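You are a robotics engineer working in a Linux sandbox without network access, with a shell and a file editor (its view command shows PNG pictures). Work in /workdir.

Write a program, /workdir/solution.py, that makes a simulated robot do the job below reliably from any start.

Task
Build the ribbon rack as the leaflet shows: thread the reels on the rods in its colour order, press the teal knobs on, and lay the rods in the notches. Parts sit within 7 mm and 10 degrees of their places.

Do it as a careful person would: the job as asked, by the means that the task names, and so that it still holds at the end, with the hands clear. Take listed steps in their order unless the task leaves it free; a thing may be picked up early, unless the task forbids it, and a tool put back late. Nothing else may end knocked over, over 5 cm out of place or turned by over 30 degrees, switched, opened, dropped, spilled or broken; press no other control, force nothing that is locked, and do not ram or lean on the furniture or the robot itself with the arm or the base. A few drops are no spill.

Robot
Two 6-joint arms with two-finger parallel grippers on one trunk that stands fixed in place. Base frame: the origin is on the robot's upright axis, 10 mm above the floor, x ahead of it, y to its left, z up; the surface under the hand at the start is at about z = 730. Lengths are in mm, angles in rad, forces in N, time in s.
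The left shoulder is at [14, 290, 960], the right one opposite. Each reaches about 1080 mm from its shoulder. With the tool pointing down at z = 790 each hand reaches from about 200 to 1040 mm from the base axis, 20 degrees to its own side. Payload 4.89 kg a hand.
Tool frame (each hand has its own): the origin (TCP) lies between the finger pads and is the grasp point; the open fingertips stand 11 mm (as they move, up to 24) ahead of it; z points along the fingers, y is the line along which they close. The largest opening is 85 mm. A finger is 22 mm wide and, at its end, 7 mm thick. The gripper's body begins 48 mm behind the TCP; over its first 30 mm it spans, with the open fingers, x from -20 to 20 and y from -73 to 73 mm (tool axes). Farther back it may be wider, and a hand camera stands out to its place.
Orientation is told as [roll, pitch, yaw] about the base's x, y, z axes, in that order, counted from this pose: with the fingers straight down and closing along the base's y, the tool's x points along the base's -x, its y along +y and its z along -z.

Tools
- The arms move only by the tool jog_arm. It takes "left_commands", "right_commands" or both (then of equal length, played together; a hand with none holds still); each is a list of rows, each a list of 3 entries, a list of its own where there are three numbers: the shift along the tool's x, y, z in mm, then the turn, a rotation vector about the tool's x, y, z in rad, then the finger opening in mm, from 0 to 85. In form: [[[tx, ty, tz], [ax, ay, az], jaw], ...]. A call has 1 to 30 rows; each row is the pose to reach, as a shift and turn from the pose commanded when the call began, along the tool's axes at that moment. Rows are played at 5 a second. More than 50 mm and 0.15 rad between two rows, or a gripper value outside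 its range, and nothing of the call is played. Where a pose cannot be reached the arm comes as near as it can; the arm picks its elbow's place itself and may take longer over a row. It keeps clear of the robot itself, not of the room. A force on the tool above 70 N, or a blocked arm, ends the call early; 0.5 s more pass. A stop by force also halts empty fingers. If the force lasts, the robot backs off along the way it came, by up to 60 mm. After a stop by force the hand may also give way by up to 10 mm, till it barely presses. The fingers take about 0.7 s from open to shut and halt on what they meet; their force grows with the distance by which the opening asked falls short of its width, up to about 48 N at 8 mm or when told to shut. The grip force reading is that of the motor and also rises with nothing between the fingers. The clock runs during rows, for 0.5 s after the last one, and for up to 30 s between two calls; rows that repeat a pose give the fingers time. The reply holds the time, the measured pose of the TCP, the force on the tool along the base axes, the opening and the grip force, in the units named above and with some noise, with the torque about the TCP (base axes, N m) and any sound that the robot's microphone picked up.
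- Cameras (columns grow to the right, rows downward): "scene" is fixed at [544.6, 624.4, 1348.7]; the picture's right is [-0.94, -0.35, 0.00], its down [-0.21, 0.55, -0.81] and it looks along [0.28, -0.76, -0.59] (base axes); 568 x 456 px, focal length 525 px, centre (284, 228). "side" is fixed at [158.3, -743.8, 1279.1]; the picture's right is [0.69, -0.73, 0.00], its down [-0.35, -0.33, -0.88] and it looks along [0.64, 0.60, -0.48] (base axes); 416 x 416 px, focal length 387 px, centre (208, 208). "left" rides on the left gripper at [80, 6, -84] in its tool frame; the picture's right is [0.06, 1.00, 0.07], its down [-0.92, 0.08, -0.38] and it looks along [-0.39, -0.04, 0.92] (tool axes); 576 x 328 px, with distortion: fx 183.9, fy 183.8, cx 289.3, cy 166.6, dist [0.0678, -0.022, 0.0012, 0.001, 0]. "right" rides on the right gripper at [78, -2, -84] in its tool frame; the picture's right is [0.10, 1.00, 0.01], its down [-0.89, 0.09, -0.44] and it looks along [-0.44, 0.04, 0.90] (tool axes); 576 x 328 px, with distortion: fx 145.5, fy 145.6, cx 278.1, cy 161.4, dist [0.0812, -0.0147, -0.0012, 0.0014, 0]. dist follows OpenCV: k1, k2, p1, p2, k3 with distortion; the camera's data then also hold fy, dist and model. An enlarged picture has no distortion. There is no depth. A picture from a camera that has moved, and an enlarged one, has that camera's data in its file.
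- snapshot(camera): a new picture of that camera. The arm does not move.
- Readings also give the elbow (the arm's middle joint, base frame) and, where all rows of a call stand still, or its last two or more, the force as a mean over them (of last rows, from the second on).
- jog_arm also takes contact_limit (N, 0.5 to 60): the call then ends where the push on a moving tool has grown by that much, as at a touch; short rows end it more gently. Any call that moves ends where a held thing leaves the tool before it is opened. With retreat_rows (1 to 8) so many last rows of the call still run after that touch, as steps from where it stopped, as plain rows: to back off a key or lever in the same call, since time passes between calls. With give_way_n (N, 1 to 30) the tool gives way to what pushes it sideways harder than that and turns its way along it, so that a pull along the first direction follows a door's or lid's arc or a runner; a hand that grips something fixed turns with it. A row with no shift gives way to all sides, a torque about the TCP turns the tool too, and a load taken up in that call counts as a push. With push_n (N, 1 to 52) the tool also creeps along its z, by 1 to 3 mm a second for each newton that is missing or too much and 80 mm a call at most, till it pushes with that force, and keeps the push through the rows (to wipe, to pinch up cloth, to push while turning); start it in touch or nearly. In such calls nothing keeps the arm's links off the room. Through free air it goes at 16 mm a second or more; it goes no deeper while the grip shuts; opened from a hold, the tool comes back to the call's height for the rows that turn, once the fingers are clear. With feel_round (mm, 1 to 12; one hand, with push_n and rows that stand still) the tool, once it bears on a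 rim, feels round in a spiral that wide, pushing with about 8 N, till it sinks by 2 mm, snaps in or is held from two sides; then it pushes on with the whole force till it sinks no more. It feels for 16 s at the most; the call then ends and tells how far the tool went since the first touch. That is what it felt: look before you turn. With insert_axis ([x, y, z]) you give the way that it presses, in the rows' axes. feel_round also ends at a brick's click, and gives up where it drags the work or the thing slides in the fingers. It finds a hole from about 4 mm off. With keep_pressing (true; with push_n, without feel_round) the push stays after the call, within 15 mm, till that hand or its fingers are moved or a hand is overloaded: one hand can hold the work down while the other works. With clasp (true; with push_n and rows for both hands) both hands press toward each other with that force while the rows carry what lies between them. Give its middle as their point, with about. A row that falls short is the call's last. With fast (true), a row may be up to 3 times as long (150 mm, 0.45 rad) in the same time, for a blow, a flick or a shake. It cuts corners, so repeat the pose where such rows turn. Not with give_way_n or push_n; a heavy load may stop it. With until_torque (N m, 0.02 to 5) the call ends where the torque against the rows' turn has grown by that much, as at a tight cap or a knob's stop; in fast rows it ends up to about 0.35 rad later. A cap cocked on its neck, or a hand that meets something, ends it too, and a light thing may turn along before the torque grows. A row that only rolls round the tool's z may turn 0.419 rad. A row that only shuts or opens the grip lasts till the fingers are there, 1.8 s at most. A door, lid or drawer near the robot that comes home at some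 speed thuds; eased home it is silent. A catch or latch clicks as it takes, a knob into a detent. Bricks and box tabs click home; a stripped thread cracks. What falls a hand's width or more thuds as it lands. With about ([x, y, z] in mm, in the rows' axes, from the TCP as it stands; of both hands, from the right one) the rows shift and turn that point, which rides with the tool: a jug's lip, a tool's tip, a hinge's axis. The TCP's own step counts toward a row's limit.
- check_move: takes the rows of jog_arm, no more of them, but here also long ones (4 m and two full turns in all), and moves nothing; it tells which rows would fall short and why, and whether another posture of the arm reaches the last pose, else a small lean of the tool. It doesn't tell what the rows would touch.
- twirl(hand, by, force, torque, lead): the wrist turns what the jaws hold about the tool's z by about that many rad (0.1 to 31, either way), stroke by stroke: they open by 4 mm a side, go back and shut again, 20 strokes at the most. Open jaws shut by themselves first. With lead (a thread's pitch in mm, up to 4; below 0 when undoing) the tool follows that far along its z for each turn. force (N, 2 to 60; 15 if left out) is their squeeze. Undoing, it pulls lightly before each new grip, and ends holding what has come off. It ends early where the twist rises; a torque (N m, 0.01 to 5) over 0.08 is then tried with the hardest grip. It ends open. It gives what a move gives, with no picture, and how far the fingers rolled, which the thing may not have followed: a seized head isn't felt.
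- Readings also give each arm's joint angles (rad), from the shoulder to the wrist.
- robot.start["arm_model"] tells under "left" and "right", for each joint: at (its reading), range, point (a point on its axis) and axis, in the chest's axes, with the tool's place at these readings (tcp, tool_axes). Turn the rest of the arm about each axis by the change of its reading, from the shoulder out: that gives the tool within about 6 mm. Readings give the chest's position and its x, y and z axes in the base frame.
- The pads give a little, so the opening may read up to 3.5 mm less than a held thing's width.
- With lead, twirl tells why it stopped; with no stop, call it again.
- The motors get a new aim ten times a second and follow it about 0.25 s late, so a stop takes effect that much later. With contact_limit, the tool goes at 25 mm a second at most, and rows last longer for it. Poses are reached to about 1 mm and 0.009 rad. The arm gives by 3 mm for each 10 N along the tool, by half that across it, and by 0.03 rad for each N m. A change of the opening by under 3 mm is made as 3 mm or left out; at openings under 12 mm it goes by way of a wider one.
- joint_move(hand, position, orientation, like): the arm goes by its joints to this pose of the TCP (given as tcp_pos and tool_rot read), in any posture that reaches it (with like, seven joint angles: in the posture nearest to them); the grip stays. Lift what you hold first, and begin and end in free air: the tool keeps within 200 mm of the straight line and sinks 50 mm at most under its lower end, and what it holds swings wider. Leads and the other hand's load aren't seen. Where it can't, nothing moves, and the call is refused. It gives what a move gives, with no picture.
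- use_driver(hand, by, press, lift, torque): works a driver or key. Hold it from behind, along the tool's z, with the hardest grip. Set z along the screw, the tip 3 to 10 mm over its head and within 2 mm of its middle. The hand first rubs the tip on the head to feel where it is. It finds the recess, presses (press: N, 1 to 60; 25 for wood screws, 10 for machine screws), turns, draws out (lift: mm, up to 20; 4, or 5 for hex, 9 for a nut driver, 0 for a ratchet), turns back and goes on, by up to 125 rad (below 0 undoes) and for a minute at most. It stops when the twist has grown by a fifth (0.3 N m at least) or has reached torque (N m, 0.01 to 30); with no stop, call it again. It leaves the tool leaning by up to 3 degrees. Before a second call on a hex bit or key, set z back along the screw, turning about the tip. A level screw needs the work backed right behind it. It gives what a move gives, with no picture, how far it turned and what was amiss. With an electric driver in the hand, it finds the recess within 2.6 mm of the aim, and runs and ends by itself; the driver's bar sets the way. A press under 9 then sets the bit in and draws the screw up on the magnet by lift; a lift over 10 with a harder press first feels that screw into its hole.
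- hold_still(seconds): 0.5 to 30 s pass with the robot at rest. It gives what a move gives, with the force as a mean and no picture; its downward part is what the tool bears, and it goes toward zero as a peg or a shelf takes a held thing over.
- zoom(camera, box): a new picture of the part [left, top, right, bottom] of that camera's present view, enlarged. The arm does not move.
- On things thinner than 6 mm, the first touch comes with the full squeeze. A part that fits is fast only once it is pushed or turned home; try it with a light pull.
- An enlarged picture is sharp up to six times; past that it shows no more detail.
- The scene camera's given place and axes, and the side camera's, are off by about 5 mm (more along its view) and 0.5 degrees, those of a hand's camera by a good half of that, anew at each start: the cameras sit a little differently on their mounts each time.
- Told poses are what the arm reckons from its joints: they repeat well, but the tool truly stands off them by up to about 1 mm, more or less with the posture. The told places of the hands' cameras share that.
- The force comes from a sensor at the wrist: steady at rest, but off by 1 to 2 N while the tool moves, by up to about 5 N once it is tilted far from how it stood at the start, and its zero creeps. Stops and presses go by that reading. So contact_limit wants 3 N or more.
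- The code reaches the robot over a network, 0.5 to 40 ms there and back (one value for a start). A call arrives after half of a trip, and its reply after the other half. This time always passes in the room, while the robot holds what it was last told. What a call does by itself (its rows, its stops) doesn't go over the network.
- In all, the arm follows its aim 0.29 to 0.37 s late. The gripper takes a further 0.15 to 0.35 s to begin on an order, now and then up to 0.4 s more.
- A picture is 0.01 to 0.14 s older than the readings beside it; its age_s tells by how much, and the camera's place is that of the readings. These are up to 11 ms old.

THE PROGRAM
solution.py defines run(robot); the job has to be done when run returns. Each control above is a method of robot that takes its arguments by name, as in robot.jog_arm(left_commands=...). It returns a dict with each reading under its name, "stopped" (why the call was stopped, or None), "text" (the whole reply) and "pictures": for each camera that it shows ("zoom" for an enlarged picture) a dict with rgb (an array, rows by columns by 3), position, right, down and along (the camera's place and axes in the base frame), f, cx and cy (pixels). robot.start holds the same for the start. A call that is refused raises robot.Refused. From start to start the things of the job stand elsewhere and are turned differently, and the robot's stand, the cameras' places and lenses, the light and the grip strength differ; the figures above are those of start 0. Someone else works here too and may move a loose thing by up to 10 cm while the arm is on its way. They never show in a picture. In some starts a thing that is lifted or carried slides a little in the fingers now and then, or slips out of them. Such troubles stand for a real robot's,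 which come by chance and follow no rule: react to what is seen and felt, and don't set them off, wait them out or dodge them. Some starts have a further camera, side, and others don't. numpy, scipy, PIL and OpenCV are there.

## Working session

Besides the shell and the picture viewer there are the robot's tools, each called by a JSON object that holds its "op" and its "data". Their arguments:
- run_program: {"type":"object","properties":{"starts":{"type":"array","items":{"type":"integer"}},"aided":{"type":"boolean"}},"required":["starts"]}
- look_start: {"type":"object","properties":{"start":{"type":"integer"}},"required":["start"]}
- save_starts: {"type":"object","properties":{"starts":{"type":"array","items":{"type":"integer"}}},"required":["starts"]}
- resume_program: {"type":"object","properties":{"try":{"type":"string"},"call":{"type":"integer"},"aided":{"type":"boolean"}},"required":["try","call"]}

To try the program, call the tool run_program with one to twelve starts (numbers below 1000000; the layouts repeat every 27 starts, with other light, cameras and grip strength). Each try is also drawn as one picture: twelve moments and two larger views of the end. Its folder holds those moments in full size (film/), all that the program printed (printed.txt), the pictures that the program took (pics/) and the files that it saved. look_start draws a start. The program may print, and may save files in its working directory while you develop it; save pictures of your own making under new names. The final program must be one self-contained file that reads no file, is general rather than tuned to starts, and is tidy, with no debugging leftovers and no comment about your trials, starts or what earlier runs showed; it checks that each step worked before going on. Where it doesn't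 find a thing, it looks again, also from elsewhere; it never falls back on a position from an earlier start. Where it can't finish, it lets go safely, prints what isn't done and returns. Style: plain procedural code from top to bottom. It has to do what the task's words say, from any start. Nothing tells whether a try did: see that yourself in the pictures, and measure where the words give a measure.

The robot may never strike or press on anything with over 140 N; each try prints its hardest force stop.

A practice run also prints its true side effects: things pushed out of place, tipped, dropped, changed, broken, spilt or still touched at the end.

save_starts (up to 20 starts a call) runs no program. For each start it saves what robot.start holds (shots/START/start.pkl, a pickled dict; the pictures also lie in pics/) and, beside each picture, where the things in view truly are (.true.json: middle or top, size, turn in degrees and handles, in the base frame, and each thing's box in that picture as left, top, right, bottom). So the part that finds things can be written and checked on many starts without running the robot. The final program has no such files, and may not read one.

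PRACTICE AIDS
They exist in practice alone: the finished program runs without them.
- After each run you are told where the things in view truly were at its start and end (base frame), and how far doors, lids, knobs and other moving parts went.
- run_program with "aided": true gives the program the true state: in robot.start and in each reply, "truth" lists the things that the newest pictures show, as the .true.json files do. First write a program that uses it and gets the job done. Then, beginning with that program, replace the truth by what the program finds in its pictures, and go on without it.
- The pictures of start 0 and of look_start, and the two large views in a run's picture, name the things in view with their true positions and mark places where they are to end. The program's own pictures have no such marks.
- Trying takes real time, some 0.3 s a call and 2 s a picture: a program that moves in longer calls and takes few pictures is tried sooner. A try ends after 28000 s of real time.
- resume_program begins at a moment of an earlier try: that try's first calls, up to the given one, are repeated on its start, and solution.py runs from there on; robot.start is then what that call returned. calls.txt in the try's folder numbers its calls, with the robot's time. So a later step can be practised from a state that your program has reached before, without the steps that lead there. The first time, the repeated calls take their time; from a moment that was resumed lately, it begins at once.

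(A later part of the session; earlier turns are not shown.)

```bash
cd /workdir && ls && for f in src/*.py; do echo "=== $f"; cat $f; done
```

```text
dev.py
fix0.pkl
lib0.py
lib1.py
mont.py
o.py
pf.py
pics
runs
shots
solution.py
src
start0
t1.py
t2.py
t3.py
t4.py
t5.py
t6.py
tr.py
v
=== src/a_head.py
"""Build the ribbon rack: sides into the base, reels onto the rods, knobs on, rods into the notches."""
import itertools

import cv2
import numpy as np
from scipy import ndimage
from scipy.optimize import least_squares, linear_sum_assignment
from scipy.spatial import cKDTree
from scipy.spatial.transform import Rotation

HANDS = ("left", "right")
OTHER = {"left": "right", "right": "left"}
X, Y, Z = np.eye(3)
FINGERS_DOWN = np.diag([-1.0, 1.0, -1.0])


def rectangle(x0, x1, y0, y1, z):
    return [(x0, y0, z), (x1, y0, z), (x1, y1, z), (x0, y1, z)]


def reel_shape(radius):
    return {"drums": [(radius, -8.8, 8.8)], "pitch": 3,
            "circles": [(r, z) for r in (5.9, 9.45, radius - 3.05, radius) for z in (-8.8, 8.8)]}


# The kit's proportions in mm. Its actual size is measured as one factor, job["scale"].
SIDE_OUTLINE = [(-70, 0), (-70, 50.3), (-64, 56.3), (-47, 56.3), (-44, 53.3), (-44, 32.8), (-28, 32.8), (-28, 53.3),
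                (-25, 56.3), (-8, 56.3), (13, 91.3), (25, 91.3), (28, 88.3), (28, 67.8), (44, 67.8), (44, 88.3),
                (47, 91.3), (64, 91.3), (70, 85.3), (70, 0), (40, 0), (40, -14), (-40, -14), (-40, 0)]
SHAPES = {
    "ribbon": reel_shape(25),
    "twine": reel_shape(20),
    "rod": {"drums": [(16, 0, 12), (7.1, 12, 25.3), (12, 25.3, 28.3), (4.9, 28.3, 147.5)], "pitch": 2.5,
            "circles": [(15.7, 0.5), (15.7, 12), (12, 25.3), (12, 28.3), (3.2, 150)]},
    "knob": {"drums": [(12, 0, 3), (7.5, 3, 16), (16, 16.3, 27.7)], "pitch": 2,
             "circles": [(5.2, 0), (12, 0), (12, 3), (15.7, 16.3), (15.7, 27.7)]},
    "side": {"plates": [(SIDE_OUTLINE, 4)], "pitch": 4,
             "loops": [[(x, y, z) for y, z in SIDE_OUTLINE] for x in (-4, 4)]},
    "base": {"blocks": [((-85, -75, -18), (85, 75, 0))], "pitch": 4,
             "loops": [rectangle(-85, 85, -75, 75, 0), rectangle(-40, 40, -75, -57.6, 0),
                       rectangle(60.6, 69.4, -40.5, 40.5, 0), rectangle(-69.4, -60.6, -40.5, 40.5, 0)]},
    "board": {"blocks": [((-121, -204, -8), (121, 123, 0)), ((-40, 66, 0), (40, 94, 10.5))], "drums": [(23, 0, 7.5)],
              "circles": [(17.5, 7.5), (23, 7.5)], "loops": [rectangle(-121, 121, -204, 123, 0)], "pitch": 6},
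    "leaflet": {"blocks": [((-187, -10, -30), (187, 273, 0))], "pitch": 4,
                "loops": [rectangle(-186.5, 186.5, 6, 273, 0), rectangle(68, 171, 17, 108.5, 0),
                          rectangle(86, 153, 70, 99, 0), rectangle(86, 153, 29, 52.5, 0)]},
}
job = {}
=== src/b_geom.py


# ---------------------------------------------------------------- frames and shapes

def unit(v):
    return v / np.maximum(np.linalg.norm(v, axis=-1, keepdims=True), 1e-9)


def length(v):
    return np.linalg.norm(v, axis=-1)


def turn(vector):
    return cv2.Rodrigues(np.asarray(vector, float))[0]


def turn_vector(axes):
    return Rotation.from_matrix(axes).as_rotvec()


def frame(place=(0, 0, 0), axes=np.eye(3)):
    pose = np.eye(4)
    pose[:3, :3], pose[:3, 3] = axes, place
    return pose


def inverse(pose):
    return frame(-pose[:3, :3].T @ pose[:3, 3], pose[:3, :3].T)


def carry(pose, points):
    return np.asarray(points, float) @ pose[:3, :3].T + pose[:3, 3]


def shifted(pose, by):
    return frame(pose[:3, 3] + by, pose[:3, :3])


def swing(start, end):
    """The smallest rotation that takes one direction to another."""
    axis = np.cross(start, end)
    if length(axis) < 1e-6:
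        return np.eye(3) if start @ end > 0 else turn(np.pi * unit(np.cross(start, [0.6, 0.8, 0.1])))
    return turn(unit(axis) * np.arctan2(length(axis), start @ end))


def heading(angle):
    return np.stack([np.cos(angle), np.sin(angle), np.zeros_like(angle)], axis=-1)


def corner_distance(*overs):
    """Signed distance to a solid, from the overshoots along its independent directions."""
    overs = np.stack(overs, axis=-1)
    return length(np.maximum(overs, 0)) + np.minimum(overs.max(-1), 0)


def outline_distance(outline, points):
    start = np.asarray(outline, float)
    run = np.roll(start, -1, axis=0) - start
    u, v = points[..., :1] - start[:, 0], points[..., 1:] - start[:, 1]
    along = np.clip((u * run[:, 0] + v * run[:, 1]) / (run ** 2).sum(1), 0, 1)
    near = np.sqrt(((u - along * run[:, 0]) ** 2 + (v - along * run[:, 1]) ** 2).min(-1))
    crossed = ((v < 0) != (v < run[:, 1])) & ((u * run[:, 1] < v * run[:, 0]) == (run[:, 1] > 0))
    return np.where(crossed.sum(-1) % 2, -near, near)


def solid_distance(shape, points):
    """Signed distance of points, given in the shape's own frame, from its surface."""
    x, y, z = np.moveaxis(points, -1, 0)
    gaps = [np.full(x.shape, np.inf)]
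    for radius, low, high in shape.get("drums", ()):
        gaps.append(corner_distance(np.hypot(x, y) - radius, np.maximum(low - z, z - high)))
    for low, high in shape.get("blocks", ()):
        gaps.append(corner_distance(*np.moveaxis(np.maximum(low - points, points - high), -1, 0)))
    for outline, half in shape.get("plates", ()):
        gaps.append(corner_distance(outline_distance(outline, points[..., 1:]), np.abs(x) - half))
    return np.min(gaps, axis=0)


def shape_edges(shape, pitch, eye=Z):
    """Points along a shape's edges and along its round flanks as the eye sees them, and their directions."""
    points, ways, lines = [np.empty((0, 3))], [np.empty((0, 3))], []
    for radius, z in shape.get("circles", ()):
        angles = np.linspace(0, 2 * np.pi, max(16, int(6.3 * radius / pitch)), endpoint=False)
        points.append(radius * heading(angles) + z * Z)
        ways.append(heading(angles + np.pi / 2))
    for loop in shape.get("loops", ()):
        lines += zip(np.array(loop, float), np.roll(loop, -1, axis=0))
    for radius, low, high in shape.get("drums", ()):
        angles = np.arange(4) * np.pi / 2
        if length(eye[:2]) > radius:
            angles = np.arctan2(eye[1], eye[0]) + np.arccos(radius / length(eye[:2])) * np.array([-1, 1])
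        lines += [(radius * heading(a) + low * Z, radius * heading(a) + high * Z) for a in angles]
    for start, end in lines:
        count = int(length(end - start) / pitch)
        points.append(start + np.outer((np.arange(count) + 0.5) / max(count, 1), end - start))
        ways.append(np.tile(unit(end - start), (count, 1)))
    return np.vstack(points), np.vstack(ways)


def hidden_by(shape, points, eye, margin=-0.1):
    """Which points the shape hides from the eye, all in the shape's frame."""
    steps = np.array([0.7, 1.5, 2.5, 4, 6, 8, 10, 12, 14, 17, 20, 24, 28, 33, 39, 46, 54, 63, 74, 90])
    sight = points[:, None] + unit(eye - points)[:, None] * steps[:, None]
    return (solid_distance(shape, sight) < margin).any(1)
=== src/c_see.py


# ---------------------------------------------------------------- pictures

def told_camera(picture):
    axes = np.column_stack([picture["right"], picture["down"], picture["along"]])
    return frame(picture["position"], Rotation.from_matrix(axes).as_matrix())


def camera_of(view):
    return view["told"] @ job["camera_fix"][view["hand"]]


def project(view, points):
    local = carry(inverse(camera_of(view)), points)
    return local[..., :2] / np.maximum(local[..., 2:], 1e-3) * view["f"] + view["centre"]


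def rays(view, pixels):
    local = np.concatenate([(pixels - view["centre"]) / view["f"], np.ones_like(pixels[..., :1])], axis=-1)
    return local @ camera_of(view)[:3, :3].T


def in_view(view, pixels):
    rows, columns = view["valid"].shape
    u, v = np.clip(pixels[..., 0], 0, columns - 1), np.clip(pixels[..., 1], 0, rows - 1)
    return view["valid"][v.astype(int), u.astype(int)]


def colours_at(view, points):
    pixels = project(view, points)
    pixels = np.round(pixels[in_view(view, pixels)]).astype(int)
    return view["rgb"][pixels[:, 1], pixels[:, 0]].astype(float)


def edge_key(pixels, angles):
    """Place and direction of an edge as one point, so that near means alike in both."""
    return np.column_stack([pixels, 4 * np.cos(2 * angles), 4 * np.sin(2 * angles)])


def make_view(hand, picture, valid=None):
    """A picture together with its colour edges, located to a fraction of a pixel."""
    rgb = picture["rgb"]
    valid = np.ones(rgb.shape[:2], bool) if valid is None else valid
    valid = ndimage.binary_erosion(valid, iterations=3)
    soft = np.log(cv2.GaussianBlur(rgb.astype(np.float32), (0, 0), 0.9) + 50)
    du, dv = (cv2.Scharr(soft, cv2.CV_32F, *order) / 32 for order in ((1, 0), (0, 1)))
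    uu, uv, vv = (du * du).sum(2), (du * dv).sum(2), (dv * dv).sum(2)
    strength = np.sqrt((uu + vv + np.hypot(uu - vv, 2 * uv)) / 2)
    v, u = np.nonzero(valid & (strength > max(0.012, 3.0 * np.percentile(strength[valid], 30))))
    across = np.arctan2(2 * uv[v, u], (uu - vv)[v, u]) / 2
    step = heading(across)[:, :2]
    pixels = np.column_stack([u, v]).astype(float)
    before, after = (ndimage.map_coordinates(strength, (pixels + k * step).T[::-1], order=1) for k in (-1, 1))
    peak = strength[v, u]
    crest = (peak > before) & (peak >= after) & (2 * peak - before - after > 0.12 * peak)
    pixels += step * ((after - before) / np.maximum(2 * (2 * peak - before - after), 1e-9))[:, None]
    pixels, angles = pixels[crest], across[crest] + np.pi / 2
    return {"hand": hand, "told": told_camera(picture), "f": picture["f"], "rgb": rgb, "valid": valid,
            "centre": np.array([picture["cx"], picture["cy"]]) - 0.5, "pixels": pixels, "angles": angles,
            "tree": cKDTree(edge_key(pixels, angles))}


def stitch(hand, tiles):
    """One wide view from enlarged pictures that were taken from the same place."""
    f = min(tile["f"] for tile in tiles)
    spans = np.array([[(np.array(corner) - [t["cx"], t["cy"]]) / t["f"] for corner in ((0, 0), t["rgb"].shape[1::-1])]
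                      for t in tiles])
    centre = -spans.min((0, 1)) * f
    size = tuple((spans.max((0, 1)) * f + centre).astype(int))
    total, weight = np.zeros(size[::-1] + (3,), np.float32), np.zeros(size[::-1], np.float32)
    for tile in tiles:
        k = f / tile["f"]
        warp = np.array([[k, 0, centre[0] - 0.5 - k * (tile["cx"] - 0.5)], [0, k, centre[1] - 0.5 - k * (tile["cy"] - 0.5)]])
        inner = np.pad(np.ones(np.array(tile["rgb"].shape[:2]) - 4, np.uint8), 2)
        share = cv2.warpAffine(cv2.distanceTransform(inner, cv2.DIST_L1, 3), warp, size)
        image = cv2.warpAffine(tile["rgb"].astype(np.float32), warp, size, flags=cv2.INTER_CUBIC)
        both = (share > 0.5) & (weight > 0.5)
        if both.any():
            image *= np.median((total[both].sum(1) / weight[both] + 1) / (image[both].sum(1) + 1))
        total += image * share[..., None]
        weight += share
    rgb = np.clip(total / np.maximum(weight, 1e-3)[..., None], 0, None).astype(np.uint16)
    return make_view(hand, dict(tiles[0], rgb=rgb, f=f, cx=centre[0], cy=centre[1]), weight > 0.5)


# ---------------------------------------------------------------- fitting shapes to edges

def new_thing(kind, pose=np.eye(4)):
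    size = np.full(3, 1.0 if kind == "leaflet" else job["scale"])
    return {"kind": kind, "name": kind, "shape": SHAPES[kind], "pose": pose, "size": size, "match": 0.0}


def points_of(thing, points):
    return carry(thing["pose"], np.asarray(points) * thing["size"])


def own_points(thing, points):
    return carry(inverse(thing["pose"]), points) / thing["size"]


def outline_of(thing):
    return points_of(thing, shape_edges(thing["shape"], 6)[0])


def middle_of(thing):
    points = shape_edges(thing["shape"], 6)[0]
    return points_of(thing, (points.min(0) + points.max(0)) / 2)


def distance_to(thing, points):
    return solid_distance(thing["shape"], own_points(thing, points)) * thing["size"][0]


def visible_edges(thing, view, others=()):
    """The edge points of a thing that a view should show, in the frame of its shape."""
    camera = camera_of(view)[:3, 3]
    eye = own_points(thing, camera)
    points, ways = shape_edges(thing["shape"], thing["shape"]["pitch"], eye)
    placed = points_of(thing, points)
    keep = in_view(view, project(view, placed)) & (length(np.cross(ways, unit(eye - points))) > 0.15)
    keep[keep] = ~hidden_by(thing["shape"], points[keep], eye)
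    for other in others:
        keep[keep] = ~hidden_by(other["shape"], own_points(other, placed[keep]), own_points(other, camera))
    return points[keep], ways[keep]


def match_edges(view, points, ways):
    """For each edge point: the normal of the sight plane through the nearest like edge, and its distance off it."""
    pixels = project(view, points)
    run = project(view, points + 0.1 * ways) - pixels
    angles = np.arctan2(run[:, 1], run[:, 0])
    eye = camera_of(view)[:3, 3]
    if not len(view["pixels"]):
        return np.zeros_like(points), np.zeros(len(points)), np.full(len(points), 1e3), np.ones(len(points))
    _, nearest = view["tree"].query(edge_key(pixels, angles))
    normals = unit(np.cross(rays(view, view["pixels"][nearest]), ways))
    off = ((points - eye) * normals).sum(1)
    pixel = (points - eye) @ camera_of(view)[:3, 2] / view["f"]
    apart = np.maximum(np.abs(off), (length(view["pixels"][nearest] - pixels) - 1) * pixel)
    apart[np.abs(np.sin(view["angles"][nearest] - angles)) > 0.4] = 1e3
    return normals, off, apart, pixel


def fit(thing, views, shift=5.0, rise=5.0, tilt=0.0, spin=0.1, grow=0.0, stretch=0.0, reach=3.0, others=()):
    """A copy of the thing, moved within the given freedoms until its edges lie on those in the views.

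    Its "match" is the share of its edges that were found.
    """
    thing = dict(thing, match=0.0)
    stiffness = np.diag(1 / np.maximum([shift, shift, rise, tilt, tilt, spin, grow, stretch], 1e-5) ** 2)
    moved, rounds = np.zeros(8), int(5 + 3 * np.log(reach))
    for count in range(rounds):
        if count in (0, rounds - 4):
            edges = [(view, *visible_edges(thing, view, others)) for view in views]
            edges = [entry for entry in edges if len(entry[1]) >= 20]
            views = [entry[0] for entry in edges]
            if not edges:
                return dict(thing, match=0.0)
        place, axes = thing["pose"][:3, 3], thing["pose"][:3, :3]
        normal, pull, hits = stiffness.copy(), -stiffness @ moved, []
        for view, points, ways in edges:
            arms = points_of(thing, points) - place
            normals, off, apart, pixel = match_edges(view, place + arms, ways @ axes.T)
            fine = 0.5 * pixel + 0.15
            weight = 0.2 / fine ** 2 / (1 + (apart / np.maximum(reach * 0.65 ** count, fine)) ** 2) ** 2
            rows = np.column_stack([normals, np.cross(arms, normals), (arms * normals).sum(1),
                                    (arms @ axes[:, 1]) * (normals @ axes[:, 1])])
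            normal += rows.T @ (rows * weight[:, None])
            pull -= rows.T @ (weight * off)
            hits.append(apart < 1.3 * fine)
        step = np.linalg.solve(normal, pull)
        moved += step
        hits = np.concatenate(hits)
        thing.update(pose=frame(place + step[:3], turn(step[3:6]) @ axes),
                     size=thing["size"] * (1 + step[6] + step[7] * Y), match=hits.sum() / (len(hits) + 8))
    return thing
=== src/d_find.py


# ---------------------------------------------------------------- searching the table

def edge_slopes(view):
    """For each edge of a view: where its ray runs per mm of fall, and its class (12 level headings, or upright)."""
    sight = rays(view, view["pixels"])
    ahead = rays(view, view["pixels"] + heading(view["angles"])[:, :2])
    falls = sight[:, 2] < -0.2
    slopes = sight[falls, :2] / -sight[falls, 2:]
    run = ahead[falls, :2] / -ahead[falls, 2:] - slopes
    angles = np.arctan2(run[:, 1], run[:, 0])
    upright = np.abs(np.sin(angles - np.arctan2(slopes[:, 1], slopes[:, 0]))) < 0.2
    classes = np.floor(angles * 12 / np.pi).astype(int)
    return (np.vstack([slopes, slopes, slopes[upright]]).astype(np.float32),
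            np.concatenate([classes % 12, (classes + 1) % 12, np.full(upright.sum(), 12)]))


def edge_maps(views, slopes, grid, z):
    """How well the views agree that an edge of each class passes over each cell of the grid at this height."""
    rows, columns = grid.shape[:2]
    cell = grid[1, 0, 0] - grid[0, 0, 0]
    total, cover = np.zeros((13, rows, columns), np.uint8), 0.7
    for view, (slope, classes) in zip(views, slopes):
        eye = camera_of(view)[:3, 3]
        i, j = (slope * np.float32((eye[2] - z) / cell) + np.float32((eye - grid[0, 0])[:2] / cell + 0.5)).astype(int).T
        inside = (i > 0) & (i < rows) & (j > 0) & (j < columns)
        total[classes[inside], i[inside], j[inside]] += 1
        cover = cover + in_view(view, project(view, grid[::4, ::4] + z * Z)).astype(np.float32)
    maps = total / cv2.resize(cover, (columns, rows))
    return [cv2.GaussianBlur(layer, (0, 0), 0.8) - cv2.blur(layer, (9, 9)) for layer in maps]


def likely_poses(thing, views, slopes, area, turns, count):
    """The best places for a thing that keeps its height and lean, and the best of the given turns at each."""
    cell = 2.0 if len(turns) == 1 else 3.0
    grid = np.stack(np.meshgrid(np.arange(*area[0], cell), np.arange(*area[1], cell), 0.0, indexing="ij"), -1)[:, :, 0]
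    eye = own_points(thing, thing["pose"][:3, 3] + 1e4 * Z)
    points, ways = shape_edges(thing["shape"], 2 * thing["shape"]["pitch"], eye)
    keep = ~hidden_by(thing["shape"], points, eye)
    points, ways = points_of(thing, points[keep]), ways[keep] @ thing["pose"][:3, :3].T
    upright, level = np.abs(ways[:, 2]) > 0.97, np.abs(ways[:, 2]) < 0.3
    top = points[:, 2].max()
    storeys = np.where(upright, 15 * np.ceil((top - points[:, 2]) / 15), 3 * np.round((top - points[:, 2]) / 3))
    rows, columns = grid.shape[:2]
    rim = int(length(points[:, :2]).max() / cell) + 2
    votes = np.zeros((len(turns), rows, columns), np.float32)
    for storey in np.unique(storeys[upright | level]):
        maps = [np.pad(layer, rim) for layer in edge_maps(views, slopes, grid, top - storey)]
        here = (upright | level) & (storeys == storey)
        for vote, angle in zip(votes, turns):
            offsets = np.round(points[here] @ turn(angle * Z).T / cell).astype(int) + rim
            classes = np.round((np.arctan2(ways[here, 1], ways[here, 0]) + angle) * 12 / np.pi).astype(int) % 12
            for (i, j, _), layer in zip(offsets, np.where(upright[here], 12, classes)):
                vote += maps[layer][i:i + rows, j:j + columns]
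    best = votes.max(0)
    peaks = np.argwhere(best == ndimage.maximum_filter(best, 7))
    peaks = peaks[np.argsort(-best[tuple(peaks.T)])[:count]]
    return [frame(grid[i, j], turn(turns[votes[:, i, j].argmax()] * Z)) @ thing["pose"] for i, j in peaks]


def resting_poses(thing, fallen):
    """The ways a thing lies on a surface at the origin: as it is laid out, or after falling over."""
    s, kind = thing["size"][0], thing["kind"]
    if kind in ("ribbon", "twine"):
        ways = [(thing["shape"]["drums"][0][0], 90)] if fallen else [(8.8, 0)]
    elif kind == "rod" and thing.get("reels"):
        ways = [(SHAPES[thing["takes"]]["drums"][0][0] - 1, 90)] if fallen else [(0, 0)]
    elif fallen:
        ways = {"knob": [(28, 180), (16, 90), (12, 76)], "rod": [(17, 94), (16, 85)], "side": [(4, 90), (4, -90)]}.get(kind, [])
    elif kind == "leaflet":
        return [frame(10 * Z, turn(-np.pi / 2 * Z) @ turn(np.pi / 3 * X))]
    else:
        ways = [({"knob": 0, "rod": 0, "side": 14, "base": 18, "board": 8}[kind], 0)]
    return [frame(height * s * Z, turn(np.radians(lean) * Y)) for height, lean in ways]


def search(thing, views, floors, count, fallen=False, area=((340, 1150), (-680, 680))):
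    """Copies of the thing fitted wherever the views may show it on one of the floors, the best first."""
    slopes = [edge_slopes(view) for view in views]
    found = []
    for rest, floor in itertools.product(resting_poses(thing, fallen), floors):
        turns = np.radians(np.arange(0, 360, 4))
        if "loops" not in thing["shape"] and abs(rest[2, 2]) > 0.99:
            turns = [0.0]
        elif thing["kind"] in ("board", "leaflet"):
            turns = np.radians(np.arange(0, 360, 2))
        for pose in likely_poses(dict(thing, pose=shifted(rest, floor * Z)), views, slopes, area, turns, count):
            guess = dict(thing, pose=pose)
            middle = middle_of(guess)
            if any(other["match"] > 0.75 and length(middle_of(other) - middle) < 12 for other in found):
                continue
            nearest = sorted((view for view in views if in_view(view, project(view, middle))),
                             key=lambda view: length(camera_of(view)[:3, 3] - middle))[:6]
            found.append(fit(guess, nearest, tilt=0.15 if len(nearest) > 1 else 0.0))
    return sorted(found, key=lambda other: -other["match"])
```

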